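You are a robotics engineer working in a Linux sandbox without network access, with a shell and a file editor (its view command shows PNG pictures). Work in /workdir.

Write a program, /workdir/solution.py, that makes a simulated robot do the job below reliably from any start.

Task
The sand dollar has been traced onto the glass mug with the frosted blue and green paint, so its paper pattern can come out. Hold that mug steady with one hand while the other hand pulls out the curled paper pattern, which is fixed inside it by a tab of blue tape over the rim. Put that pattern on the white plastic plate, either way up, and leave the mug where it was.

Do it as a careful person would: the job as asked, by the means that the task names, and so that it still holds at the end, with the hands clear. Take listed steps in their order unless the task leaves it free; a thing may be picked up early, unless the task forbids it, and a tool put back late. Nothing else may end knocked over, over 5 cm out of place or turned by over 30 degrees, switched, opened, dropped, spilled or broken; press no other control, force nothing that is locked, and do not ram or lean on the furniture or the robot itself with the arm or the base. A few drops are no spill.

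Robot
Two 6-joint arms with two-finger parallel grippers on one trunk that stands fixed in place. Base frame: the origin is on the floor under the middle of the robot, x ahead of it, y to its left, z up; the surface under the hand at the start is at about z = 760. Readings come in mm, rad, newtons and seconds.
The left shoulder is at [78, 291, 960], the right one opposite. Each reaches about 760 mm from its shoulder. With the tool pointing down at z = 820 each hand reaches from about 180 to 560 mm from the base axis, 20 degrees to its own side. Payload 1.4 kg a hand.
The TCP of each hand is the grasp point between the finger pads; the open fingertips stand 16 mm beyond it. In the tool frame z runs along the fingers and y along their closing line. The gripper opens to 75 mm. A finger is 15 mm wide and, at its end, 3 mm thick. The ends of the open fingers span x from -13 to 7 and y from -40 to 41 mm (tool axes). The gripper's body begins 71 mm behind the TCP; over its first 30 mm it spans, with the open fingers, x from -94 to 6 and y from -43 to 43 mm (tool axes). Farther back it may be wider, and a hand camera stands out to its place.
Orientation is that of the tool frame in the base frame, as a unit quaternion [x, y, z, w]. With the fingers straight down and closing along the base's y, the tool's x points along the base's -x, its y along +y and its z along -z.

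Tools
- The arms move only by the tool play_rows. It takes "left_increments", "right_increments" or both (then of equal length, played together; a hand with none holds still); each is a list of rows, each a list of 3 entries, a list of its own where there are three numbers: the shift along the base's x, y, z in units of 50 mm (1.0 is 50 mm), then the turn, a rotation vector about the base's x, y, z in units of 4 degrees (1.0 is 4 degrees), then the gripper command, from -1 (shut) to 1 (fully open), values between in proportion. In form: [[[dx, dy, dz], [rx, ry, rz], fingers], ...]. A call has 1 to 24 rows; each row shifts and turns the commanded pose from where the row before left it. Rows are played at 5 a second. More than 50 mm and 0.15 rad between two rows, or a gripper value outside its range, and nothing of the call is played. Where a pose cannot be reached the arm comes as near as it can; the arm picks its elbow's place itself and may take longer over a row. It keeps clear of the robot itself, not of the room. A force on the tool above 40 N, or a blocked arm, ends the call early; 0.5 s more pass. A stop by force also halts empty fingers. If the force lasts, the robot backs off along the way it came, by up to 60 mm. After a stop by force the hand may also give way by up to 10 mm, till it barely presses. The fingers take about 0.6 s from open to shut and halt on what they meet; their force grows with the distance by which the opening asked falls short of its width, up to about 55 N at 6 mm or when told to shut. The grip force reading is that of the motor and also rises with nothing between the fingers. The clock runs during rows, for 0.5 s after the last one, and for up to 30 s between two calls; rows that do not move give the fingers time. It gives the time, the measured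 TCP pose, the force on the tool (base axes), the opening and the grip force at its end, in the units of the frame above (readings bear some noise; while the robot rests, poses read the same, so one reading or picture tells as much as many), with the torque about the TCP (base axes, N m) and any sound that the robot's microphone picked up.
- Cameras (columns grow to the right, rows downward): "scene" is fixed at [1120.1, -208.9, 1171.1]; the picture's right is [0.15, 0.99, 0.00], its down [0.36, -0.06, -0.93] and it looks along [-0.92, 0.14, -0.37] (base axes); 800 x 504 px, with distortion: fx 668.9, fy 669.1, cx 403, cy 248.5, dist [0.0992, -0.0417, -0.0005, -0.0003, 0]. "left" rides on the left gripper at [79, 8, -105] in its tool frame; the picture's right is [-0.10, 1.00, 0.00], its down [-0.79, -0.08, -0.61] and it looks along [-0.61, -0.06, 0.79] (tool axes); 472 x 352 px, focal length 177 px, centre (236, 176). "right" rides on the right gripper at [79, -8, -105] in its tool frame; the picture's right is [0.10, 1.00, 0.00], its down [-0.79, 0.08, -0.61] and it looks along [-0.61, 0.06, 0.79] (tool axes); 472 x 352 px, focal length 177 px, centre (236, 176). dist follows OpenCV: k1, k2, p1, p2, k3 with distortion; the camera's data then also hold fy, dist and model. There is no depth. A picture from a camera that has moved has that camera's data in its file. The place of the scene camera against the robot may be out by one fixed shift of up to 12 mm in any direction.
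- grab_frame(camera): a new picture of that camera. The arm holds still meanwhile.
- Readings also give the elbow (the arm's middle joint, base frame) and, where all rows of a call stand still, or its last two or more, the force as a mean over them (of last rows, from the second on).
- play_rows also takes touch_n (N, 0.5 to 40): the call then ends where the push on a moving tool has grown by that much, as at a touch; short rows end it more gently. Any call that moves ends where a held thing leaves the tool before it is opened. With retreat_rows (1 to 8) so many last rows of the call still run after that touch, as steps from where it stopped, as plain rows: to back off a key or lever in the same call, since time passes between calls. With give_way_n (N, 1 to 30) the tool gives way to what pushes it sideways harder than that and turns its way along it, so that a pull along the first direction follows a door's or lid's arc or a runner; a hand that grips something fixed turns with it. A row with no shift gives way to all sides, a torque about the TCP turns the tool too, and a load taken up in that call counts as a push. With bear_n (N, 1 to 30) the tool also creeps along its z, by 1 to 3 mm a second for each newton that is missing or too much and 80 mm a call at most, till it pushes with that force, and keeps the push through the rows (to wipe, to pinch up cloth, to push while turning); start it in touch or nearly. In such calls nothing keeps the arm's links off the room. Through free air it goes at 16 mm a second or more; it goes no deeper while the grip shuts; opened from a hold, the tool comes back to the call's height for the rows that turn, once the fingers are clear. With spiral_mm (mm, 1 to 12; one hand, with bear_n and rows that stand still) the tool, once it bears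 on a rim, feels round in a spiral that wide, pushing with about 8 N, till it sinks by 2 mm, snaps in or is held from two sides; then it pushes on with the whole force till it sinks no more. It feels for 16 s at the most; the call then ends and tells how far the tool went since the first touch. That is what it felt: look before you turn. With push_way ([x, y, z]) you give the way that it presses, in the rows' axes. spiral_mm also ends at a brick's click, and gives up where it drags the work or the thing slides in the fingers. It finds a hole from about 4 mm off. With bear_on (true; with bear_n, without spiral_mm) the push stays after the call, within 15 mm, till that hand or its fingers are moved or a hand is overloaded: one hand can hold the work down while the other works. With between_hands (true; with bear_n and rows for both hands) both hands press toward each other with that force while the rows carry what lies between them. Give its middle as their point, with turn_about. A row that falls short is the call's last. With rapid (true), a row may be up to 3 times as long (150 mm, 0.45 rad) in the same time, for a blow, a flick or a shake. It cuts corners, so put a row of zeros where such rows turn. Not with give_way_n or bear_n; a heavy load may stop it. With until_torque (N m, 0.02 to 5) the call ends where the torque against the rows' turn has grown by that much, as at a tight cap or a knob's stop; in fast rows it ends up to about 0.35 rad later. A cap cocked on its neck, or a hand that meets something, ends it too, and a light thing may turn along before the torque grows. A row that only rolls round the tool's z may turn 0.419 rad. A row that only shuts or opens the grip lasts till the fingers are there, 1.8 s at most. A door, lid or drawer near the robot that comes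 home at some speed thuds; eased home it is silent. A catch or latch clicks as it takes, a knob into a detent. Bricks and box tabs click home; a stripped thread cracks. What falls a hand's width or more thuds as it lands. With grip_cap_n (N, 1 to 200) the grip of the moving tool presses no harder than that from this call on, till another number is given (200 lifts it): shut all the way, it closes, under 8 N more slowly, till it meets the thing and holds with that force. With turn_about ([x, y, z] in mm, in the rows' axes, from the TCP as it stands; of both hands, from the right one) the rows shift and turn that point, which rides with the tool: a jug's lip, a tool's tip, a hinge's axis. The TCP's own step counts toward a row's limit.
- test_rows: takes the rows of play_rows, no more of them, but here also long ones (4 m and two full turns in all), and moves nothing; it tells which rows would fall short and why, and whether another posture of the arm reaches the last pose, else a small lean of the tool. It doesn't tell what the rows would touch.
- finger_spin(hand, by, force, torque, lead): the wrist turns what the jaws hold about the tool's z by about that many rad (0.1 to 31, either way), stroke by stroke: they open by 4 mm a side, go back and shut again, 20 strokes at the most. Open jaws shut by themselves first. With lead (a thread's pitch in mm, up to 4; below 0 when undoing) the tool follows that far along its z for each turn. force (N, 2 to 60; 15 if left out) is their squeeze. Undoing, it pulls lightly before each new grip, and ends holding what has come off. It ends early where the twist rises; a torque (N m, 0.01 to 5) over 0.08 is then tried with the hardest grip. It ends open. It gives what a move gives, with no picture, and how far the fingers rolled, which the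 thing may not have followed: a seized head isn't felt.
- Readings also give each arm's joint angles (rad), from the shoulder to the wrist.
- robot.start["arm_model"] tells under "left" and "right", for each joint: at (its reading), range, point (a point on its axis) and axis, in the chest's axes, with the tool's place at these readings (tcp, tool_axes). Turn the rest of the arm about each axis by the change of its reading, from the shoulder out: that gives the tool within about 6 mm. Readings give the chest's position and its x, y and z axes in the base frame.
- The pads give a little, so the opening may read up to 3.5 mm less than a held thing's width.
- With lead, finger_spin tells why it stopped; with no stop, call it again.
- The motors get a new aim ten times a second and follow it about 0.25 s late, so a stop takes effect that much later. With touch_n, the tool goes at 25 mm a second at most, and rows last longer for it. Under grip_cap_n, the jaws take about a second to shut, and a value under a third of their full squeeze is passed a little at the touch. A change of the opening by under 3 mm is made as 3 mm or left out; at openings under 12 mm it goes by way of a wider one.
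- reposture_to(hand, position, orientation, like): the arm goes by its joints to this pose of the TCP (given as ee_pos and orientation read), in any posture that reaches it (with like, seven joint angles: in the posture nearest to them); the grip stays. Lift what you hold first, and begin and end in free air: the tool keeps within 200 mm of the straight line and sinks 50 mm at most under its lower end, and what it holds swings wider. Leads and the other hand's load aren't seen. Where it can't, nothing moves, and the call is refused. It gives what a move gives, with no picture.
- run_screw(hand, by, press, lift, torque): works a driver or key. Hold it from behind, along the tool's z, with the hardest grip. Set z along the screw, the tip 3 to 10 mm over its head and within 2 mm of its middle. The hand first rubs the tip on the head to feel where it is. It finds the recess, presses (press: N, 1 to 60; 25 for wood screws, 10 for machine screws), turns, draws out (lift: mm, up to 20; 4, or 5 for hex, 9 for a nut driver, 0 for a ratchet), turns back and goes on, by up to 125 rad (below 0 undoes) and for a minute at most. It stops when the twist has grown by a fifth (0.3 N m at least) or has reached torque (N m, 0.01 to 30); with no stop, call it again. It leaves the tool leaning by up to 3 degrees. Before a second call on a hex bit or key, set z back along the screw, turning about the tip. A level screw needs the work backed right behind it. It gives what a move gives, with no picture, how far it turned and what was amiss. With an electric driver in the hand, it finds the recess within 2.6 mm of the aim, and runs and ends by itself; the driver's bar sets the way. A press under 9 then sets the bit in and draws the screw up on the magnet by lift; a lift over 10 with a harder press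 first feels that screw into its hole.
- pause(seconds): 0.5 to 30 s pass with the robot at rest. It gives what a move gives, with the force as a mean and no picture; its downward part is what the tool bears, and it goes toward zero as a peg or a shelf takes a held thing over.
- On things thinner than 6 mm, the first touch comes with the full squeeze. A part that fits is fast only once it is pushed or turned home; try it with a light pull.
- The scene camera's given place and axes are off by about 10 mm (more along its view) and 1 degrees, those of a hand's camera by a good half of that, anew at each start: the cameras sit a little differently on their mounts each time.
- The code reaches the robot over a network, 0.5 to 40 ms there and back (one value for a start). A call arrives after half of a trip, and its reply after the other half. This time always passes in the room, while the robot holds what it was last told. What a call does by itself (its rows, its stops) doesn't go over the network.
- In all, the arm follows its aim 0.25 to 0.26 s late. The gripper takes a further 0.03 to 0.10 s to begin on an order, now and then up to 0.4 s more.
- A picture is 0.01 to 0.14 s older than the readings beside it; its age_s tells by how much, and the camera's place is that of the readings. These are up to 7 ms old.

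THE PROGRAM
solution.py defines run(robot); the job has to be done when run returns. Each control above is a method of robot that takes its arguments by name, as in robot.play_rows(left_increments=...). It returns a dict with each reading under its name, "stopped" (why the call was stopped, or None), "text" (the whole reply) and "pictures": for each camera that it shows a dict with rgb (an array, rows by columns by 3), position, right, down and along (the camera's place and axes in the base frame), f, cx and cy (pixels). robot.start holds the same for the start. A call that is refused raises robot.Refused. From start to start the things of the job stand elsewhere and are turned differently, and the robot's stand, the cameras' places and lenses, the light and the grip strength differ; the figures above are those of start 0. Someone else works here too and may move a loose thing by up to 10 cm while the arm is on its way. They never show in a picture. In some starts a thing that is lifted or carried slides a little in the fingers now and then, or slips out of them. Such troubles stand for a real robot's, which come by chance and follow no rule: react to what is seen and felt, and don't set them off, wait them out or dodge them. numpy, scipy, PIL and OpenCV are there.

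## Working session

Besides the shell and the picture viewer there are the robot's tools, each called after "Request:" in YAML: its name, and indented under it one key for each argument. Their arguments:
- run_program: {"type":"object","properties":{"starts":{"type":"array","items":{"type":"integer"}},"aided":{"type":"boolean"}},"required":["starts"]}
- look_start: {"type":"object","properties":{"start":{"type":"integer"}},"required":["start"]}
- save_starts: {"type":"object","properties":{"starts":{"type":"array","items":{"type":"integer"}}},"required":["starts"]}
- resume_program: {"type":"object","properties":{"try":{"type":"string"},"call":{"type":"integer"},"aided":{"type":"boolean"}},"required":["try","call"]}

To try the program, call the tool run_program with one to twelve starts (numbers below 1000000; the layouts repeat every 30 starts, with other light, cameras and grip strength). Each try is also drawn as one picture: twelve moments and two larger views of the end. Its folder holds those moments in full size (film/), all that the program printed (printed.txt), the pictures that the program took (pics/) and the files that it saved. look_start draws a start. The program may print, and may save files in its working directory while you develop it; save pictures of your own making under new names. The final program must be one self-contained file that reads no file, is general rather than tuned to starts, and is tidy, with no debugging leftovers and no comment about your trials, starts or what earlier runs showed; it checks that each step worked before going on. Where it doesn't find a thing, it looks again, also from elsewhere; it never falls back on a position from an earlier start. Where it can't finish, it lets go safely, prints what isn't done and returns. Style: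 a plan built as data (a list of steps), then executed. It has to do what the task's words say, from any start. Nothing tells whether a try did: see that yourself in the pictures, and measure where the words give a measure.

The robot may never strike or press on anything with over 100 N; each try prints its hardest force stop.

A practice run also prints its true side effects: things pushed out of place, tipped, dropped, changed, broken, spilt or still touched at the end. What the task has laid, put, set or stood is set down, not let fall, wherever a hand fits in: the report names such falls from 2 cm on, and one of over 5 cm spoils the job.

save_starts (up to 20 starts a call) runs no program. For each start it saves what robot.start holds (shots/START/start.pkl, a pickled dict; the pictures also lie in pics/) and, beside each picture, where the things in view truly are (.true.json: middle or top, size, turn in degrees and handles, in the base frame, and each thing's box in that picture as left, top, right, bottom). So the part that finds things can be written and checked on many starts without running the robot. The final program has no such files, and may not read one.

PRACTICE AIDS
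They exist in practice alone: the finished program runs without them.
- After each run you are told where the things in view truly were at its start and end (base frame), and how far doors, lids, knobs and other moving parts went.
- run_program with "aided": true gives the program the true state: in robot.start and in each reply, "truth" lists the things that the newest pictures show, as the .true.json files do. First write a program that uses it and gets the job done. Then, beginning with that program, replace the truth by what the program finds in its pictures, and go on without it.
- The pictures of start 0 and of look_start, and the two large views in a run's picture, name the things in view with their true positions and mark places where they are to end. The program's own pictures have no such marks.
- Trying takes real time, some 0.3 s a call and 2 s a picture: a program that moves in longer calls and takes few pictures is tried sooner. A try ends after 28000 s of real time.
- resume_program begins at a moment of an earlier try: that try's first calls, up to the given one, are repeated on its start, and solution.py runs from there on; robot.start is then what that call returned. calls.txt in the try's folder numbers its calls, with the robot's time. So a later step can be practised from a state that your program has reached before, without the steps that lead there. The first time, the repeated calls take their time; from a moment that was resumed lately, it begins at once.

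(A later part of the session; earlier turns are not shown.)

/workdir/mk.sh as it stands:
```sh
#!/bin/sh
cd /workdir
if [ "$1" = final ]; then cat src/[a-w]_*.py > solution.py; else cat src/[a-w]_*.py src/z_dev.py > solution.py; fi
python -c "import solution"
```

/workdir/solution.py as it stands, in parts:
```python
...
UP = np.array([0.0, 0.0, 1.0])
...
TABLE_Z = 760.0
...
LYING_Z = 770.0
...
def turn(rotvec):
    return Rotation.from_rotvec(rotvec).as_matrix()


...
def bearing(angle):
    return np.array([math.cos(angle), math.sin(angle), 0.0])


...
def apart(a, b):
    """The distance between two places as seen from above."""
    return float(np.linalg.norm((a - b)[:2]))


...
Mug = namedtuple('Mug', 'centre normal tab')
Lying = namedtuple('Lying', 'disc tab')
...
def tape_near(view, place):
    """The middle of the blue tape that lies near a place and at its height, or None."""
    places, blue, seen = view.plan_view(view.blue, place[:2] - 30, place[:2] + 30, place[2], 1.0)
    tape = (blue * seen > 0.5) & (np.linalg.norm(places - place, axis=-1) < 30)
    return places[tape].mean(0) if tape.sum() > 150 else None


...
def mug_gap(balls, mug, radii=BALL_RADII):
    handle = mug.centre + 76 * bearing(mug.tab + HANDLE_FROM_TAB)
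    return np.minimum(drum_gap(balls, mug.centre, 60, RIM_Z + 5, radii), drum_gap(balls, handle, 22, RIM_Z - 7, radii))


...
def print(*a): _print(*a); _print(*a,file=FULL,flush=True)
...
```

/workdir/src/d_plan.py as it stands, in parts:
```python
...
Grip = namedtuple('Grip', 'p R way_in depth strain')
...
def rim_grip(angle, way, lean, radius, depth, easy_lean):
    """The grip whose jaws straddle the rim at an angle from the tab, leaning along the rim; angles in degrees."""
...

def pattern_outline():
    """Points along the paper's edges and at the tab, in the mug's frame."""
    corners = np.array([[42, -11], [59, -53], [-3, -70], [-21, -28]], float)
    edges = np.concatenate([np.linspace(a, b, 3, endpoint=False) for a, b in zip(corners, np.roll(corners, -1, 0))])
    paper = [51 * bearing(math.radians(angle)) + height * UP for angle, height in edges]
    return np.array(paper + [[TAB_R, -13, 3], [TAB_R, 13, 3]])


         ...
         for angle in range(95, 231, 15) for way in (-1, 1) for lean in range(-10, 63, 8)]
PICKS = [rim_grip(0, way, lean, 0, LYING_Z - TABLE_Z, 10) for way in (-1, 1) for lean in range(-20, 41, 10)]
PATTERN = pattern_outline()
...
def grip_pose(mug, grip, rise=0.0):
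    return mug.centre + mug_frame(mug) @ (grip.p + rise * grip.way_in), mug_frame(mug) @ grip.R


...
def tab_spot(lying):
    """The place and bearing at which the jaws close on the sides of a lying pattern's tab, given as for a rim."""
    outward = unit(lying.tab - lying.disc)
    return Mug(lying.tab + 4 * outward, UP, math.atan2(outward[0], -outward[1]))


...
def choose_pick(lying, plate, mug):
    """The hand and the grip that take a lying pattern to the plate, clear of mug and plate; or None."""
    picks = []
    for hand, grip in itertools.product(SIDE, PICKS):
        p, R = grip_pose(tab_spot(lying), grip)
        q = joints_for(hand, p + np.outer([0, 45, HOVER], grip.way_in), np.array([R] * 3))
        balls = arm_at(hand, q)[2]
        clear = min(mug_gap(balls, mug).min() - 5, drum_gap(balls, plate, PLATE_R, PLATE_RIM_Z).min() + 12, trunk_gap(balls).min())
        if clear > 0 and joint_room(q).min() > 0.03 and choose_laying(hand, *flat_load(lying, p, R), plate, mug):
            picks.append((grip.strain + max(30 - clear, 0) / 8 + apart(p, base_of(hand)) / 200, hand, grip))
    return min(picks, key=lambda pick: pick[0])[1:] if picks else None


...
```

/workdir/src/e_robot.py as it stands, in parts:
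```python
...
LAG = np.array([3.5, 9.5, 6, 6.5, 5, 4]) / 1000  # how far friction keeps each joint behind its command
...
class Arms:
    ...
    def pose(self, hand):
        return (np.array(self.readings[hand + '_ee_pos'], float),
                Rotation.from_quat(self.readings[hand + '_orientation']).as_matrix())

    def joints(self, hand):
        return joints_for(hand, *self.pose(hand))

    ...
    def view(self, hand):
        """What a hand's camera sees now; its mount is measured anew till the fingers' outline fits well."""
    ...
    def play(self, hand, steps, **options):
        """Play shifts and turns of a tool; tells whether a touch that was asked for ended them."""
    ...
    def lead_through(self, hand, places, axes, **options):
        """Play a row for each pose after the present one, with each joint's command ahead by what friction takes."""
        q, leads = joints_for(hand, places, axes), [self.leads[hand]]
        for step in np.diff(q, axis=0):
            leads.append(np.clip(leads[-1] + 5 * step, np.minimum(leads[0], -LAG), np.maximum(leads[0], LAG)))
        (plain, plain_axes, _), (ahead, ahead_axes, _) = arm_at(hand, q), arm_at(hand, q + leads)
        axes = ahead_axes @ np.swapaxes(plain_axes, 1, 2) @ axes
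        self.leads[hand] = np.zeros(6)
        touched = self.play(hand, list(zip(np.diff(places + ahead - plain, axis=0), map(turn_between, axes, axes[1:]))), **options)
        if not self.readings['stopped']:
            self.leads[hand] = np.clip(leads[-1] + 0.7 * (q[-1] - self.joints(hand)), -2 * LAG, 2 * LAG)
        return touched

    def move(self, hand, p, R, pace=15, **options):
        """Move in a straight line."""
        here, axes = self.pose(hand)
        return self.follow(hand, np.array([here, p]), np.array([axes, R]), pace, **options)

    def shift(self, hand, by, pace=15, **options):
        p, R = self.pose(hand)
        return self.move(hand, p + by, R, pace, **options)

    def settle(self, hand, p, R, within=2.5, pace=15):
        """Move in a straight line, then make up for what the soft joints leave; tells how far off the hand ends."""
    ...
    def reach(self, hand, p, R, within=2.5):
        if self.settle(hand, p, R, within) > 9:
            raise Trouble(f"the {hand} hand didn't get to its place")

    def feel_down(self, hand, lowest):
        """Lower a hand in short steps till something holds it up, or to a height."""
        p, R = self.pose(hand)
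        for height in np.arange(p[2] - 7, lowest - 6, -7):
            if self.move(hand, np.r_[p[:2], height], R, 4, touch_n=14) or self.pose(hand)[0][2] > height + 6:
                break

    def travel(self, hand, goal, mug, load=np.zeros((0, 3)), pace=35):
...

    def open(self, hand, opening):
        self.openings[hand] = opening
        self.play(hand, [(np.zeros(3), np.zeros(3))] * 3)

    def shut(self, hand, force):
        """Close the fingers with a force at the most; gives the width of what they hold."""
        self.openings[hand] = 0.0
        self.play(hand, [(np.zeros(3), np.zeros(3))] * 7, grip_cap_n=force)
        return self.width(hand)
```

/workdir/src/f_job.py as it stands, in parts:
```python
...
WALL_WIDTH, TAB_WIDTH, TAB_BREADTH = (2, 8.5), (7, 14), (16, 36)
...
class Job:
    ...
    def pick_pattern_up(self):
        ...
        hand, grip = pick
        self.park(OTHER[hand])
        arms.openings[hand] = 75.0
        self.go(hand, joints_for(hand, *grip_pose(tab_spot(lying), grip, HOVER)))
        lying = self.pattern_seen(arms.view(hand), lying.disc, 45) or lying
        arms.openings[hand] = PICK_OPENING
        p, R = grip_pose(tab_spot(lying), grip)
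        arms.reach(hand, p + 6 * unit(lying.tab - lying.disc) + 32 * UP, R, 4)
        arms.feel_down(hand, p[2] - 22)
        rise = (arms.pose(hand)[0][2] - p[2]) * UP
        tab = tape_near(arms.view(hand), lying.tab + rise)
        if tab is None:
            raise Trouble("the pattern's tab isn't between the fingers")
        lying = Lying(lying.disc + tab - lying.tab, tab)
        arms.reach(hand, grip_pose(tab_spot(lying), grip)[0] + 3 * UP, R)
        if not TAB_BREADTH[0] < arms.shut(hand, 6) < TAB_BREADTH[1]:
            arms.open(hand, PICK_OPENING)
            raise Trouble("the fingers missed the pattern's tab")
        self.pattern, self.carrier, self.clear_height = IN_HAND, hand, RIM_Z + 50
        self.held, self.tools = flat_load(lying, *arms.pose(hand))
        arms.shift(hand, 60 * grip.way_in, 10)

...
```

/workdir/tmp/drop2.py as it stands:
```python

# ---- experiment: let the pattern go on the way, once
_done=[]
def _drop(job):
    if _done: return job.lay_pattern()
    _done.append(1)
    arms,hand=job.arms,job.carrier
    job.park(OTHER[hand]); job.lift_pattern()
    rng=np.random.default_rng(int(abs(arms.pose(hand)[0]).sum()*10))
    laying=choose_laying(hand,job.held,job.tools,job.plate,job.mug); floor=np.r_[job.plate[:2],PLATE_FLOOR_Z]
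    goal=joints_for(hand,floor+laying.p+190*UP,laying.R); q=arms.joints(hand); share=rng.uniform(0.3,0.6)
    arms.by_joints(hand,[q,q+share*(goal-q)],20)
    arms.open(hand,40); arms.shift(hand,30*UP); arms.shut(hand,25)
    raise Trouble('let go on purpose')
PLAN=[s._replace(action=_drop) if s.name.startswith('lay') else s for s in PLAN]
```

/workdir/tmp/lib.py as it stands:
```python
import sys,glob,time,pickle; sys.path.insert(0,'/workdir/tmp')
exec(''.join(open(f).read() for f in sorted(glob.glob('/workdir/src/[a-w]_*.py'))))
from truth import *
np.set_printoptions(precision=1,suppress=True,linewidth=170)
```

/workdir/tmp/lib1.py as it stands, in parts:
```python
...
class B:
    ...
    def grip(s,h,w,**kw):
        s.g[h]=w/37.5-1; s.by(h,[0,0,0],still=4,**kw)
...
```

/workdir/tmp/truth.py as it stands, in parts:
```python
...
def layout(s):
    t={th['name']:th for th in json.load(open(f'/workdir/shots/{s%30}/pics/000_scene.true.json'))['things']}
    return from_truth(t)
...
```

Request:
run_program:
  starts: [0,4,8,11,16,22,24,28]

```text
start 0: the program ran to its end; ended at 133 s after 84 calls; force stops 0; side effects: none; picture: runs/020_start0/film.png
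truly, at the start (base frame, mm): painted glass mug middle [465.0, 138.0, 807.0], turned -123.0 degrees; taped pattern middle [412.0, 130.0, 822.0], turned -123.0 degrees; plastic plate middle [413.0, -216.0, 769.0], turned -47.0 degrees
truly, at the end (base frame, mm): painted glass mug middle [468.0, 140.0, 807.0], turned -126.0 degrees; taped pattern middle [422.0, -215.0, 769.0], turned -106.0 degrees; plastic plate middle [413.0, -216.0, 769.0], turned -47.0 degrees; stirring stick middle [620.0, -500.0, 761.0], turned -84.0 degrees
truly, parts that move: grey bottle flip lid turns from 0 (shut) to 150 (open) degrees: -0 at the start, -0 to -0 on the way, -0 at the end
roles left 6.2 (4, -6) (164, 38) 
Couldn't lay the pattern on the plate: let go on purpose
Done.

start 4: the program ran to its end; ended at 143 s after 92 calls; force stops 0; side effects: pattern was dropped, not set down; taped pattern was let fall 13 cm into its place; picture: runs/020_start4/film.png
truly, at the start (base frame, mm): painted glass mug middle [431.0, 29.0, 807.0], turned 35.0 degrees; taped pattern middle [483.0, 17.0, 822.0], turned 35.0 degrees; plastic plate middle [408.0, -276.0, 769.0], turned 106.0 degrees; mixing cup middle [620.0, -385.0, 780.0], turned -90.0 degrees
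truly, at the end (base frame, mm): painted glass mug middle [430.0, 29.0, 807.0], turned 34.0 degrees; taped pattern middle [568.0, -234.0, 771.0], turned 142.0 degrees; plastic plate middle [409.0, -275.0, 769.0], turned 106.0 degrees; mixing cup middle [620.0, -385.0, 780.0], turned -90.0 degrees; blue-stained cup middle [763.0, -127.0, 820.0], turned -90.0 degrees; stirring stick middle [570.0, -500.0, 761.0], turned -84.0 degrees; upturned paint cap middle [745.0, 121.0, 768.0], turned -70.0 degrees; soft-grip round brush middle [749.0, 2.0, 764.0], turned 22.0 degrees; soft-grip flat brush middle [750.0, 15.0, 765.0], turned 18.0 degrees; paper towel middle [762.0, -17.0, 761.0], its own corners [[631.0, 11.0, 761.0], [687.0, -128.0, 761.0], [893.0, -45.0, 761.0], [838.0, 93.0, 761.0]], 100% lying open; ochre-stained cup middle [872.0, -183.0, 828.0], turned -90.0 degrees; primer cap middle [758.0, 271.0, 841.0], turned -6.0 degrees; masking tape roll middle [691.0, 309.0, 772.0], turned -65.0 degrees; detail brush middle [827.0, -82.0, 764.0], turned 93.0 degrees; primer bottle middle [758.0, 271.0, 803.0], turned -6.0 degrees; nozzle cap middle [875.0, -98.0, 772.0], turned 36.0 degrees
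truly, parts that move: grey bottle flip lid turns from 0 (shut) to 150 (open) degrees: -0 at the start, -0 to -0 on the way, -0 at the end; white bottle flip lid turns from 0 (shut) to 150 (open) degrees: -0 at the start, -0 to -0 on the way, -0 at the end; flow medium bottle flip lid turns from 0 (shut) to 150 (open) degrees: -0 at the start, -0 to -0 on the way, -0 at the end
roles right 6.8 (352, 48) (192, -10) 
Couldn't lay the pattern on the plate: let go on purpose
Couldn't lay the pattern on the plate: stopped in row 10 (right hand): the held thing left the tool; the commanded pose is now the measured one
Couldn't pick the fallen pattern up: the fingers can't get at the pattern
Couldn't pick the fallen pattern up: the fingers can't get at the pattern

start 8: the program ran to its end; ended at 146 s after 90 calls; force stops 0; side effects: none; picture: runs/020_start8/film.png
truly, at the start (base frame, mm): painted glass mug middle [470.0, 76.0, 807.0], turned -114.0 degrees; taped pattern middle [419.0, 59.0, 822.0], turned -114.0 degrees; plastic plate middle [416.0, -342.0, 769.0], turned -9.0 degrees; mixing cup middle [670.0, -385.0, 780.0], turned -90.0 degrees; blank glass mug middle [663.0, 681.0, 807.0], turned 70.0 degrees; stirring stick middle [620.0, -500.0, 761.0], turned -84.0 degrees
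truly, at the end (base frame, mm): painted glass mug middle [470.0, 80.0, 807.0], turned -118.0 degrees; taped pattern middle [427.0, -341.0, 769.0], turned -106.0 degrees; plastic plate middle [416.0, -342.0, 769.0], turned -9.0 degrees; stirring stick middle [620.0, -500.0, 761.0], turned -84.0 degrees
truly, parts that move: grey bottle flip lid turns from 0 (shut) to 150 (open) degrees: -0 at the start, -0 to -0 on the way, -0 at the end; flow medium bottle flip lid turns from 0 (shut) to 150 (open) degrees: -0 at the start, -0 to -0 on the way, -0 at the end
roles left 6.6 (3, -12) (165, 46) 
Couldn't lay the pattern on the plate: let go on purpose
Done.

start 11: the program ran to its end; ended at 130 s after 79 calls; force stops 0; side effects: pattern was dropped, not set down; taped pattern was let fall 13 cm into its place; picture: runs/020_start11/film.png
truly, at the start (base frame, mm): painted glass mug middle [399.0, 65.0, 807.0], turned 109.0 degrees; taped pattern middle [425.0, 111.0, 822.0], turned 109.0 degrees; plastic plate middle [414.0, -302.0, 769.0], turned 70.0 degrees; mixing cup middle [620.0, -335.0, 780.0], turned -90.0 degrees
truly, at the end (base frame, mm): painted glass mug middle [399.0, 66.0, 807.0], turned 111.0 degrees; taped pattern middle [451.0, -69.0, 770.0], turned -165.0 degrees; plastic plate middle [414.0, -302.0, 769.0], turned 70.0 degrees; mixing cup middle [620.0, -335.0, 780.0], turned -90.0 degrees; blue-stained cup middle [763.0, -77.0, 820.0], turned -90.0 degrees; paper towel middle [762.0, 33.0, 761.0], its own corners [[631.0, 61.0, 761.0], [687.0, -78.0, 761.0], [893.0, 5.0, 761.0], [838.0, 143.0, 761.0]], 100% lying open; soft-grip round brush middle [749.0, 52.0, 764.0], turned 22.0 degrees; stirring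 stick middle [570.0, -450.0, 761.0], turned -84.0 degrees; soft-grip flat brush middle [750.0, 65.0, 765.0], turned 18.0 degrees
truly, parts that move: grey bottle flip lid turns from 0 (shut) to 150 (open) degrees: -0 at the start, -0 to -0 on the way, -0 at the end
roles left 7.1 (5, 12) (207, -10) 
Couldn't lay the pattern on the plate: let go on purpose
Couldn't pick the fallen pattern up: the fingers can't get at the pattern
Couldn't pick the fallen pattern up: the fingers can't get at the pattern
Couldn't pick the fallen pattern up: the fingers can't get at the pattern

start 16: the program ran to its end; ended at 162 s after 88 calls; force stops 0; side effects: pattern was dropped, not set down; taped pattern was let fall 15 cm into its place; picture: runs/020_start16/film.png
truly, at the start (base frame, mm): painted glass mug middle [443.0, 95.0, 807.0], turned -146.0 degrees; taped pattern middle [391.0, 109.0, 822.0], turned -146.0 degrees; plastic plate middle [387.0, -164.0, 769.0], turned 24.0 degrees
truly, at the end (base frame, mm): painted glass mug middle [439.0, 94.0, 807.0], turned -142.0 degrees; taped pattern middle [480.0, -14.0, 765.0], turned -126.0 degrees; plastic plate middle [387.0, -164.0, 769.0], turned 24.0 degrees; blue-stained cup middle [763.0, -127.0, 820.0], turned -90.0 degrees; soft-grip round brush middle [749.0, 2.0, 764.0], turned 22.0 degrees; paper towel middle [762.0, -17.0, 761.0], its own corners [[631.0, 11.0, 761.0], [687.0, -128.0, 761.0], [893.0, -45.0, 761.0], [838.0, 93.0, 761.0]], 100% lying open; soft-grip flat brush middle [750.0, 15.0, 765.0], turned 18.0 degrees; upturned paint cap middle [745.0, 121.0, 768.0], turned -70.0 degrees; mixing cup middle [620.0, -385.0, 780.0], turned -90.0 degrees; detail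 brush middle [827.0, -82.0, 764.0], turned 93.0 degrees
truly, parts that move: grey bottle flip lid turns from 0 (shut) to 150 (open) degrees: -0 at the start, -0 to -0 on the way, -0 at the end
roles left 7.1 (4, 0) (179, 38) 
Couldn't lay the pattern on the plate: let go on purpose
Couldn't pick the fallen pattern up: the fingers can't get at the pattern
Couldn't pick the fallen pattern up: the fingers can't get at the pattern
Couldn't pick the fallen pattern up: the fingers can't get at the pattern

start 22: the program ran to its end; ended at 184 s after 115 calls; force stops 0; side effects: pattern was dropped, not set down; taped pattern was let fall 20 cm into its place; picture: runs/020_start22/film.png
truly, at the start (base frame, mm): painted glass mug middle [465.0, -10.0, 807.0], turned -71.0 degrees; taped pattern middle [439.0, -56.0, 822.0], turned -71.0 degrees; plastic plate middle [409.0, -374.0, 769.0], turned 33.0 degrees; masking tape roll middle [691.0, 309.0, 772.0], turned -65.0 degrees; mixing cup middle [620.0, -385.0, 780.0], turned -90.0 degrees; blank glass mug middle [613.0, 681.0, 807.0], turned 70.0 degrees; stirring stick middle [570.0, -500.0, 761.0], turned -84.0 degrees; primer cap middle [758.0, 272.0, 841.0], turned -6.0 degrees; primer bottle middle [758.0, 272.0, 803.0], turned -6.0 degrees
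truly, at the end (base frame, mm): painted glass mug middle [461.0, -8.0, 807.0], turned -70.0 degrees; taped pattern middle [531.0, -222.0, 765.0], turned -109.0 degrees; plastic plate middle [409.0, -374.0, 769.0], turned 33.0 degrees; mixing cup middle [620.0, -385.0, 780.0], turned -90.0 degrees; blue-stained cup middle [763.0, -127.0, 820.0], turned -90.0 degrees; stirring stick middle [570.0, -500.0, 761.0], turned -84.0 degrees; paper towel middle [762.0, -17.0, 761.0], its own corners [[631.0, 11.0, 761.0], [687.0, -128.0, 761.0], [893.0, -45.0, 761.0], [837.0, 93.0, 761.0]], 100% lying open; ochre-stained cup middle [872.0, -183.0, 828.0], turned -90.0 degrees; soft-grip round brush middle [749.0, 2.0, 764.0], turned 22.0 degrees; detail brush middle [827.0, -82.0, 764.0], turned 93.0 degrees; soft-grip flat brush middle [750.0, 15.0, 765.0], turned 18.0 degrees; jar cap middle [932.0, -121.0, 818.0], turned -132.0 degrees; paint jar middle [932.0, -121.0, 787.0], turned -132.0 degrees; flow medium bottle flip lid middle [915.0, -44.0, 867.0], turned to -0.0 degrees (shut 0.0, open 150.0); bottle cap middle [915.0, -44.0, 854.0], turned -120.0 degrees; upturned paint cap middle [745.0, 121.0, 768.0], turned -70.0 degrees
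truly, parts that move: grey bottle flip lid turns from 0 (shut) to 150 (open) degrees: -0 at the start, -0 to -0 on the way, -0 at the end; flow medium bottle flip lid turns from 0 (shut) to 150 (open) degrees: -0 at the start, -0 to -0 on the way, -0 at the end
roles left 8.3 (352, 54) (135, 30) 
Couldn't lay the pattern on the plate: let go on purpose
Couldn't pick the fallen pattern up: the fingers missed the pattern's tab
Couldn't pick the fallen pattern up: the fingers missed the pattern's tab
Couldn't pick the fallen pattern up: the fingers missed the pattern's tab

start 24: the program ran to its end; ended at 145 s after 88 calls; force stops 0; side effects: none; picture: runs/020_start24/film.png
truly, at the start (base frame, mm): painted glass mug middle [384.0, 163.0, 807.0], turned -157.0 degrees; taped pattern middle [335.0, 186.0, 822.0], turned -157.0 degrees; plastic plate middle [352.0, -141.0, 769.0], turned 67.0 degrees; masking tape roll middle [691.0, 309.0, 772.0], turned -65.0 degrees; primer cap middle [758.0, 271.0, 841.0], turned -6.0 degrees; primer bottle middle [758.0, 271.0, 803.0], turned -6.0 degrees
truly, at the end (base frame, mm): painted glass mug middle [383.0, 163.0, 807.0], turned -155.0 degrees; taped pattern middle [351.0, -137.0, 774.0], turned -112.0 degrees; plastic plate middle [352.0, -141.0, 769.0], turned 67.0 degrees; stirring stick middle [570.0, -500.0, 761.0], turned -84.0 degrees; mixing cup middle [620.0, -385.0, 780.0], turned -90.0 degrees
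roles left 6.8 (4, 0) (179, 38) 
Couldn't lay the pattern on the plate: let go on purpose
Done.

start 28: the program ran to its end; ended at 132 s after 80 calls; force stops 0; side effects: pattern was dropped, not set down; taped pattern was let fall 13 cm into its place; picture: runs/020_start28/film.png
truly, at the start (base frame, mm): painted glass mug middle [423.0, 49.0, 807.0], turned -78.0 degrees; taped pattern middle [391.0, 6.0, 822.0], turned -78.0 degrees; plastic plate middle [463.0, -300.0, 769.0], turned 24.0 degrees; blank glass mug middle [663.0, 681.0, 807.0], turned 70.0 degrees; mixing cup middle [670.0, -385.0, 780.0], turned -90.0 degrees; masking tape roll middle [741.0, 309.0, 772.0], turned -65.0 degrees
truly, at the end (base frame, mm): painted glass mug middle [421.0, 44.0, 807.0], turned -75.0 degrees; taped pattern middle [418.0, -54.0, 765.0], turned 67.0 degrees; plastic plate middle [463.0, -300.0, 769.0], turned 24.0 degrees; mixing cup middle [670.0, -385.0, 780.0], turned -90.0 degrees; blue-stained cup middle [813.0, -127.0, 820.0], turned -90.0 degrees
roles right 6.2 (357, -12) (190, 46) 
Couldn't lay the pattern on the plate: let go on purpose
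Couldn't pick the fallen pattern up: the fingers can't get at the pattern
Couldn't pick the fallen pattern up: the fingers can't get at the pattern
Couldn't pick the fallen pattern up: the fingers can't get at the pattern
```

```bash
cd /workdir && for s in 0 4 22; do echo == $s; awk '/pick the fallen/{f=1} f' runs/020_start$s/full.txt | cut -c1-180 | head -42; done; for s in 11 16 28; do echo == $s; grep -h patterns runs/020_start$s/full.txt | head -3 | cut -c1-200; done
```

```text
== 0
t79 pick the fallen pattern up
           t82 joints right 2 at [405.  -65.3 964.2] miss [1.3 2.1 0.4]
       patterns #16 [Lying(disc=array([457.4, -45.3, 770. ]), tab=array([493.9, -64.4, 770. ]))]
           t82 joints right 2 at [420.7 -71.  947.1] miss [ 1.5 -0.5  0.8]
       patterns #17 [Lying(disc=array([458.6, -49.8, 770. ]), tab=array([494.9, -69.6, 770. ]))]
           t86 joints left 2 at [ 299.3  464.6 1043.9] miss [-1.4 -0.1 -1. ]
           t88 joints right 2 at [494.5 -71.  870.2] miss [-0.1 -1.6  2.4]
       patterns #18 [Lying(disc=array([453.1, -56.4, 770. ]), tab=array([491. , -75.1, 770. ]))]
           t90 move right [496.  -77.6 809.8] miss [-0.6 -0.1 -0.8] [-0.1  0.  -0.2] q [ 45 100 100 103 -14  90] [4.9, 2.7, 2.0]
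    t91 right [495.  -78.2 801.1] [-2.1, -1.0, 1.9] 47.5 []
           t91 move right [495.4 -77.7 802. ] miss [-0.4 -0.5 -0.9] [-0.1  0.4  0.5] q [ 45 102 101 102 -14  89] [-2.1, -1.0, 1.9]
    t92 right [494.4 -78.6 791.6] [-6.7, -3.3, 0.5] 47.5 []
           t92 move right [495.4 -77.7 795. ] miss [-1.  -0.9 -3.4] [-0.2  0.2 -0. ] q [ 45 102 104  98 -14  90] [-6.7, -3.3, 0.5]
    t93 right [493.2 -77.5 789. ] [-3.7, -1.8, 0.8] 47.5 []
           t93 move right [495.4 -77.7 788. ] miss [-2.2  0.2  1. ] [-0.1  0.5 -0. ] q [ 45 103 104  98 -14  91] [-3.7, -1.8, 0.8]
    t94 right [499.1 -77.8 782.4] [0.7, -0.3, 1.2] 47.5 []
           t94 move right [495.4 -77.7 781. ] miss [ 3.7 -0.1  1.4] [ 0.3 -0.9 -0.2] q [ 45 103 105  93 -14  90] [0.7, -0.3, 1.2]
    t96 right [496.8 -76.7 778.1] [1.0, 0.2, 2.6] 47.5 []
           t96 move right [495.4 -77.7 774. ] miss [1.4 1.  4.1] [ 0.1 -0.4  0.2] q [ 45 104 105  93 -14  90] [1.0, 0.2, 2.6]
    t97 right [497.  -77.4 777.3] [-3.1, -1.4, 7.8] 47.4 []
           t97 move right [495.4 -77.7 767. ] miss [ 1.6  0.3 10.3] [ 0.3 -0.2  0. ] q [ 45 104 105  93 -14  90] [-3.1, -1.4, 7.8]
           t98 move right [489.6 -75.1 780.3] miss [ 6.4 -0.7 -1.9] [ 0.1 -1.2 -0.2] q [ 45 102 109  91 -15  91] [9.9, 4.1, 2.1]
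           t99 move right [489.6 -75.1 780.3] miss [ 0.7 -1.3 -1.9] [ 0.  -0.5 -0.3] q [ 46 101 111  91 -14  91] [-5.6, -4.1, 0.1]
    t102 shut right 25.3 6.4 [485.  -74.2 778.9]
           t104 move right [485.  -74.2 838.9] miss [ -5.3  -3.7 -12.2] [-0.7  1.5 -0.1] q [ 46  95 102 110 -14  92] [0.1, -0.4, -1.8]
           t106 joints right 2 at [494.9 -70.5 912.8] miss [ 0.2 -0.1  0. ]
           t109 joints right 2 at [ 454.7 -213.1  868.9] miss [ 3.4 -0.8  1. ]
           t110 move right [ 450.9 -218.3  825.1] miss [ 2.3 -1.2 -0.7] [-0.1 -0.4  0.2] q [ 20  62 162  72  -2  13] [1.2, 0.2, 2.4]
           t111 move right [ 450.9 -218.3  825.1] miss [-0.2 -0.6 -0.6] [-0.2  0.2  0.1] q [ 20  62 162  73  -2  13] [5.2, 0.4, -1.4]
       fit_plate [-1.2  0.6 -1.1] [ 0.1 -0.8] sup 0.55 h 137
           t112 move right [ 449.8 -217.4  788.9] miss [-0.5  1.3 -1.6] [ 0.2 -0.1  0.2] q [ 20  68 168  60  -1  14] [-0.5, 0.2, 1.4]
           t116 move right [ 448.1 -216.7  796.4] miss [-0.5  0.2 -1.4] [0.1 0.  0. ] q [ 20  67 168  63  -1  14] [-0.2, 0.9, -2.8]
           t117 move right [ 448.1 -216.8  808.3] miss [ 0.9 -0.5  0.5] [ 0.   0.  -0.1] q [ 20  65 165  68  -1  14] [1.8, 0.4, -1.8]
           t119 move right [ 449.  -217.3  873.8] miss [-0.3  0.  -0.3] [-0.   0.1  0.1] q [ 20  55 153  90  -1  13] [0.6, 0.6, -2.3]
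t119 see that the pattern lies on the plate
           t120 joints right 2 at [ 417.4 -212.7  920.9] miss [ 0.1 -0.6  0.2]
       patterns #22 [Lying(disc=array([ 410.7, -212.5,  770. ]), tab=array([ 452.5, -208.8,  770. ]))]
t120 leave the mug where it was
           t124 joints left 2 at [ 404.2  152.5 1012.2] miss [ 0.5 -0.7 -0.4]
    t124 mug left (array([457.2, 125.5]), 153, False)
           t126 joints left 2 at [446.6 128.8 963.8] miss [-1.3  0.9  0.1]
    t126 mug left (array([457.7, 126.4]), 153, False)
== 4
t83 pick the fallen pattern up
           t85 joints right 2 at [ 416.9 -217.2  960.5] miss [ 0.8  1.3 -3.3]
       patterns #16 [Lying(disc=array([ 505. , -205.5,  770. ]), tab=array([ 521., -171.,  770.]))]
           t86 joints right 2 at [ 457.7 -216.4  945.2] miss [-2.7 -0.9 -1.1]
       patterns #17 [Lying(disc=array([ 511.5, -205.2,  770. ]), tab=array([ 527. , -170.7,  770. ]))]
           t90 joints left 2 at [ 302.3  466.7 1047.2] miss [1.6 2.  2.3]
           t93 joints right 2 at [ 526.4 -172.5  869.3] miss [-0.4 -1.4  1.5]
       patterns #18 [Lying(disc=array([ 515.5, -205.3,  770. ]), tab=array([ 530.6, -168.9,  770. ])), Lying(disc=array([ 515.5, -205.3,  770. ]), tab=array([ 528.6, -257.3,  770. 
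           t94 move right [ 532.8 -163.7  809.8] miss [2.3 2.  2.4] [ 0.4 -0.5  0.1] q [ 30 102  96 104  14 -87] [-0.4, -0.7, 1.6]
    t96 right [ 536.4 -160.7  804.8] [2.0, -0.3, 2.1] 48.1 []
           t96 move right [ 535.1 -161.7  805.2] miss [ 1.3  1.  -0.4] [-0.1 -0.1  0.1] q [ 31 103  96 102  14 -87] [2.0, -0.3, 2.1]
    t97 right [ 534.3 -162.9  797.2] [-0.1, 1.1, 2.3] 48.1 []
           t97 move right [ 535.1 -161.7  798.2] miss [-0.8 -1.2 -1. ] [ 0.2  0.1 -0.1] q [ 30 103 100  99  14 -87] [-0.1, 1.1, 2.3]
    t98 right [ 533.9 -161.3  790.3] [-2.1, -0.7, 0.7] 48.1 []
           t98 move right [ 535.1 -161.7  791.2] miss [-1.2  0.4 -0.9] [0.1 0.2 0.1] q [ 30 104 101  98  14 -87] [-2.1, -0.7, 0.7]
    t99 right [ 533.8 -162.4  782.8] [-2.3, -1.2, 1.0] 48.1 []
           t99 move right [ 535.1 -161.7  784.2] miss [-1.3 -0.7 -1.4] [-0.3  0.5  0. ] q [ 30 105 101  97  13 -87] [-2.3, -1.2, 1.0]
    t100 right [ 535.5 -161.7  776.4] [3.9, 1.0, 2.4] 48.1 []
           t100 move right [ 535.1 -161.7  777.2] miss [ 0.4  0.  -0.8] [ 0.3  0.  -0.1] q [ 30 106 102  94  14 -87] [3.9, 1.0, 2.4]
    t101 right [ 534.9 -160.6  775.9] [-7.4, -3.2, 4.8] 48.1 []
           t101 move right [ 535.1 -161.7  770.2] miss [-0.2  1.1  5.7] [0. 0. 0.] q [ 31 106 102  93  14 -86] [-7.4, -3.2, 4.8]
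    t103 right [ 535.4 -162.6  775.7] [1.6, 0.8, 8.0] 48.1 []
           t103 move right [ 535.1 -161.7  763.2] miss [ 0.3 -0.9 12.5] [ 0.   0.  -0.2] q [ 30 106 102  93  14 -87] [1.6, 0.8, 8.0]
           t104 move right [ 536.2 -174.7  778.7] miss [ 0.2 10.8 -2.3] [ 1.4 -0.5  0.2] q [ 29 106 103  93  16 -88] [7.7, 4.2, 3.6]
           t104 move right [ 536.2 -174.7  778.7] miss [ 3.7  0.6 -2.2] [ 0.4 -0.9  0.2] q [ 28 106 103  93  14 -89] [-0.9, 1.6, 1.7]
           t105 move right [ 536.2 -174.7  778.7] miss [ 2.4 -6.8 -1.8] [-1.  -0.6 -0.3] q [ 27 106 103  94  12 -89] [3.6, 0.7, 0.9]
           t106 move right [ 536.2 -174.7  778.7] miss [-3.8 -4.5 -2.5] [-0.9  1.  -0.3] q [ 28 106 102  97  13 -89] [-9.9, -4.1, 0.4]
    t110 shut right 22.7 6.7 [ 531.4 -178.1  775.9]
           t112 move right [ 531.4 -178.1  835.9] miss [ -5.6  -1.6 -10.4] [-0.4  1.5 -0.1] q [ 28 102  90 116  13 -89] [0.5, 0.7, -1.2]
    t115 right [ 543.7 -174.8  917.2] [-0.9, -0.2, -0.3] 0.0 ['stopped in row 10 (right hand): the held thing left the tool; the commanded pose is now th']
Couldn't lay the pattern on the plate: stopped in row 10 (right hand): the held thing left the tool; the commanded pose is now the measured one
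t115 find the plate
           t118 joints right 2 at [ 350.5 -282.5 1012.5] miss [ 0.9  0.4 -0.1]
    t118 plate right [ 407.  -281.9  777. ]
           t120 joints right 2 at [ 398.4 -283.5  949.7] miss [-3.5 -1.   0.3]
    t120 plate right [ 410.2 -277.2  777. ]
t120 find the mug
           t124 joints left 2 at [ 398.9   75.  1012.8] miss [-0.3 -0.5  0.2]
    t124 mug left (array([447.8,  39.1]), 310, False)
           t127 joints left 2 at [441.1  43.6 964.8] miss [2.  0.5 1.1]
    t127 mug left (array([448.2,  40.9]), 310, False)
t127 pick the fallen pattern up
== 22
t94 pick the fallen pattern up
           t98 joints right 2 at [ 391.1 -218.2  966.4] miss [ 0.8 -3.1  2.6]
       patterns #19 [Lying(disc=array([ 511.7, -224.5,  770. ]), tab=array([ 554.5, -225.8,  770. ])), Lying(disc=array([ 511.7, -224.5,  770. ]), tab=array([ 524.3, -269.7,  770. 
           t99 joints right 2 at [ 464.7 -234.7  946.9] miss [-2.  -2.1  0.6]
       patterns #20 [Lying(disc=array([ 515.4, -226.6,  770. ]), tab=array([ 557. , -227.5,  770. ])), Lying(disc=array([ 515.4, -226.6,  770. ]), tab=array([ 529.9, -270.7,  770. 
           t101 joints right 2 at [ 557.6 -228.5  870.1] miss [ 1.  -1.   2.3]
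       patterns #21 [Lying(disc=array([ 519.7, -227.8,  770. ]), tab=array([ 560.5, -228.8,  770. ])), Lying(disc=array([ 519.7, -227.8,  770. ]), tab=array([ 534.8, -271.2,  770. 
           t103 move right [ 566.1 -229.   809.8] miss [ 0.1  0.7 -3.7] [ 0.   0.2 -0.2] q [ 14 116  71 110  -3  16] [7.5, 1.7, 0.5]
    t104 right [ 568.4 -228.3  802.8] [0.0, 0.9, 1.4] 47.5 []
           t104 move right [ 566.2 -228.3  799.1] miss [2.2 0.  3.7] [ 0.1 -0.6  0. ] q [ 14 116  72 108  -3  16] [0.0, 0.9, 1.4]
    t105 right [ 564.7 -228.   789.1] [-11.2, -0.6, 1.1] 47.5 []
           t105 move right [ 566.2 -228.3  792.1] miss [-1.5  0.3 -3. ] [-0.2  0.1 -0. ] q [ 14 117  77 104  -3  16] [-11.2, -0.6, 1.1]
    t107 right [ 566.9 -227.7  785.8] [6.0, 1.6, 0.3] 47.5 ['stopped in row 3 (right hand): the force on the tool changed by as much as was asked; the ']
           t107 move right [ 566.2 -228.3  785.1] miss [0.7 0.6 0.7] [-0.2  0.  -0. ] q [ 14 118  75 104  -3  16] [6.0, 1.6, 0.3]
           t108 move right [ 553.5 -230.1  788.8] miss [-1.5 -0.4 -3.8] [-0.1  0.4  0.2] q [ 14 109  94  95  -3  16] [12.7, 1.9, -1.8]
           t109 move right [ 553.5 -230.1  788.8] miss [-1.5 -0.5 -1.2] [ 0.1  0.4 -0.2] q [ 13 108  94  96  -2  16] [1.5, 1.4, -1.4]
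    t114 shut right 0.0 20.7 [ 552.4 -230.   791.2]
Couldn't pick the fallen pattern up: the fingers missed the pattern's tab
           t117 move right [ 552.4 -230.1  883. ] miss [-1.8 -0.7 -4.9] [0.  0.2 0. ] q [ 13 105  65 129  -2  16] [-4.6, -1.1, -1.2]
t117 find the plate
           t120 joints right 2 at [ 355.7 -357.8 1017.8] miss [4.8 1.3 5.2]
    t120 plate right [ 408.5 -371.1  777. ]
           t122 joints right 2 at [ 401.3 -371.4  951.1] miss [-2.1 -1.   1.7]
    t122 plate right [ 409.3 -372.   777. ]
t122 find the mug
           t125 joints right 2 at [388.  -83.6 996.1] miss [ 0.9 -0.3  0.5]
    t125 mug right (array([469.4, -25.1]), 210, False)
           t128 joints right 2 at [441.1 -43.  960.8] miss [-0.6 -1.2  1.5]
    t128 mug right (array([470.4, -26.2]), 210, False)
t128 pick the fallen pattern up
           t132 joints right 2 at [ 460.8 -238.5  962.7] miss [-0.1 -2.  -1.1]
       patterns #27 [Lying(disc=array([ 516.2, -226.6,  770. ]), tab=array([ 557.1, -227.2,  770. ])), Lying(disc=array([ 516.2, -226.6,  770. ]), tab=array([ 529.5, -271.2,  770. 
           t133 joints right 2 at [ 473.9 -233.1  952.9] miss [2.7 1.3 6.6]
       patterns #28 [Lying(disc=array([ 515. , -224.4,  770. ]), tab=array([ 557.2, -225.5,  770. ])), Lying(disc=array([ 515. , -224.4,  770. ]), tab=array([ 530.2, -268.8,  770. 
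           t134 joints right 2 at [ 552.9 -225.1  865.8] miss [-3.9  0.4 -2. ]
       patterns #29 [Lying(disc=array([ 520.1, -227.2,  770. ]), tab=array([ 561. , -227.6,  770. ])), Lying(disc=array([ 520.1, -227.2,  770. ]), tab=array([ 534.8, -271.1,  770. 
           t137 move right [ 566.6 -227.7  809.8] miss [-0.7 -1.2 -7.5] [-0.3  0.5  0.1] q [ 14 117  71 110  -3  14] [-11.1, -1.1, -0.8]
           t138 move right [ 566.6 -227.7  809.8] miss [-3.6  0.4 -2.6] [0.  0.8 0.1] q [ 14 115  72 111  -2  14] [13.0, 1.9, -1.5]
    t139 right [ 564.8 -226.4  800.6] [-8.8, -2.2, 0.9] 46.6 []
           t139 move right [ 563.  -227.3  800.2] miss [1.8 0.9 0.4] [ 0.2 -0.5 -0.1] q [ 14 116  74 108  -2  15] [-8.8, -2.2, 0.9]
    t140 right [ 565.5 -228.   797.7] [-3.2, -0.1, 1.2] 46.6 []
           t140 move right [ 563.  -227.3  793.2] miss [ 2.5 -0.7  4.5] [ 0.1 -0.7  0.2] q [ 14 116  75 106  -2  14] [-3.2, -0.1, 1.2]
== 11
       patterns #17 [Lying(disc=array([440.4, -75. , 770. ]), tab=array([445.4, -37.3, 770. ]))]
       patterns #18 [Lying(disc=array([437.8, -75.2, 770. ]), tab=array([443.6, -37.4, 770. ]))]
       patterns #23 [Lying(disc=array([438.7, -74.7, 770. ]), tab=array([443.7, -37.4, 770. ]))]
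== 16
       patterns #16 []
       patterns #17 [Lying(disc=array([475.3, -34.9, 770. ]), tab=array([516.5, -51.5, 770. ]))]
       patterns #18 [Lying(disc=array([461.4, -15.1, 770. ]), tab=array([498.5, -31.2, 770. ]))]
== 28
       patterns #19 [Lying(disc=array([427.1, -65.1, 770. ]), tab=array([385.1, -62. , 770. ]))]
       patterns #20 [Lying(disc=array([428. , -63.3, 770. ]), tab=array([386.3, -59.6, 770. ]))]
       patterns #25 [Lying(disc=array([428.1, -63.8, 770. ]), tab=array([386.5, -60.6, 770. ]))]
```

```bash
cd /workdir && python3 - <<'E'
def sub(path, old, new):
    s=open(path).read(); assert s.count(old)==1,(path,old,s.count(old)); open(path,'w').write(s.replace(old,new))
sub('src/e_robot.py','''        for step in np.diff(q, axis=0):
            leads.append(np.clip(leads[-1] + 5 * step, np.minimum(leads[0], -LAG), np.maximum(leads[0], LAG)))
''','''        low, high = np.clip(leads[0], -2.5 * LAG, -LAG), np.clip(leads[0], LAG, 2.5 * LAG)
        for step in np.diff(q, axis=0):
            leads.append(np.clip(leads[-1] + 5 * step, low, high) if step.any() else leads[-1])
''')
sub('src/e_robot.py',"self.joints(hand)), -2 * LAG, 2 * LAG)","self.joints(hand)), -5 * LAG, 5 * LAG)")
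sub('src/e_robot.py','''        """Lower a hand in short steps till something holds it up, or to a height."""
        p, R = self.pose(hand)
        for height in np.arange(p[2] - 7, lowest - 6, -7):
            if self.move(hand, np.r_[p[:2], height], R, 4, touch_n=14) or self.pose(hand)[0][2] > height + 6:
                break
''','''        """Lower a hand in short steps till something holds it up, or to a height; gives how far down it came."""
        p, R = self.pose(hand)
        for height in np.arange(p[2] - 6, lowest - 5, -6):
            self.move(hand, np.r_[p[:2], height], R, 4)
            if self.pose(hand)[0][2] > height + 5 and self.readings[hand + '_force'][2] > 3.5:
                break
        return self.pose(hand)[0][2]
''')
sub('src/e_robot.py','''    def open(self, hand, opening):
        self.openings[hand] = opening
        self.play(hand, [(np.zeros(3), np.zeros(3))] * 3)
''','''    def open(self, hand, opening, rows=3, **options):
        self.openings[hand] = opening
        self.lead_through(hand, *(np.array([part] * (rows + 1)) for part in self.pose(hand)), **options)
''')
sub('src/e_robot.py','''        self.openings[hand] = 0.0
        self.play(hand, [(np.zeros(3), np.zeros(3))] * 7, grip_cap_n=force)
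''','''        self.open(hand, 0.0, 7, grip_cap_n=force)
''')
sub('src/f_job.py','''        arms.feel_down(hand, p[2] - 22)
        rise = (arms.pose(hand)[0][2] - p[2]) * UP
        tab = tape_near(arms.view(hand), lying.tab + rise)
''','''        error = arms.feel_down(hand, p[2] - 22) - p[2]
        arms.shift(hand, 10 * UP, 6)
        tab = tape_near(arms.view(hand), lying.tab + error * UP)
''')
sub('src/f_job.py','''        arms.reach(hand, grip_pose(tab_spot(lying), grip)[0] + 3 * UP, R)
        if not TAB_BREADTH[0] < arms.shut(hand, 6)''','''        for rise in (9, 2):
            arms.settle(hand, grip_pose(tab_spot(lying), grip)[0] + rise * UP, R, 3, 6)
        if not TAB_BREADTH[0] < arms.shut(hand, 12)''')
sub('src/d_plan.py',"PICKS = [rim_grip(0, way, lean, 0, LYING_Z - TABLE_Z, 10) for way in (-1, 1) for lean in range(-20, 41, 10)]",
"PICKS = [tipped(rim_grip(0, way, lean, 0, LYING_Z - TABLE_Z, 10), angle)\n         for way in (-1, 1) for lean in range(-20, 41, 10) for angle in (-12, 0, 12)]")
sub('src/d_plan.py','''def pattern_outline():''','''def tipped(grip, angle):
    """A grip tipped sideways, one finger higher than the other, by an angle in degrees."""
    tilt = turn([0, math.radians(angle), 0])
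    return Grip(tilt @ grip.p + abs(angle) / 6 * UP, tilt @ grip.R, tilt @ grip.way_in, grip.depth, grip.strain + abs(angle) / 5)


def pattern_outline():''')
sub('src/d_plan.py',"clear = min(mug_gap(balls, mug).min() - 5, drum_gap","clear = min(mug_gap(balls, mug).min(), drum_gap")
E
cat > tmp/pk.py <<'E'
from lib import *
for s,d,t in ((11,(437.8,-75.2),(443.6,-37.4)),(16,(461.4,-15.1),(498.5,-31.2)),(28,(428,-63.3),(386.3,-59.6)),(4,(555,-240),(590,-225))):
    c,tab,plate=layout(s); mug=Mug(c,UP,tab); l=Lying(np.r_[d,770],np.r_[t,770]); t0=time.time(); p=choose_pick(l,plate,mug); print(s,p and (p[0],p[1].R[2]),time.time()-t0)
rng=np.random.default_rng(0); n=0;ok=0
for s in range(30):
    c,tab,plate=layout(s); mug=Mug(c,UP,tab)
    for k in range(4):
        d=c+(plate-c)*rng.uniform(0.2,0.8)+np.r_[rng.normal(size=2)*45,0]; d[2]=770
        l=Lying(d,d+40*bearing(rng.uniform(0,6.28)))
        if min(apart(d,c)-85,apart(l.tab,c)-65,apart(d,plate)-125,apart(l.tab,plate)-105)<0: continue
        n+=1; ok+=choose_pick(l,plate,mug) is not None
print(ok,n)
E
cd tmp; python3 pk.py; cd ..; ./mk.sh; cat tmp/drop2.py >> solution.py
```

```text
11 ('right', array([-0.5,  0. , -0.9])) 0.10269761085510254
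16 ('right', array([ 0. ,  0.2, -1. ])) 0.12854671478271484
28 ('right', array([-0.6,  0. , -0.8])) 0.12454581260681152
4 ('right', array([-0.3,  0. , -0.9])) 0.12683415412902832
52 57
```

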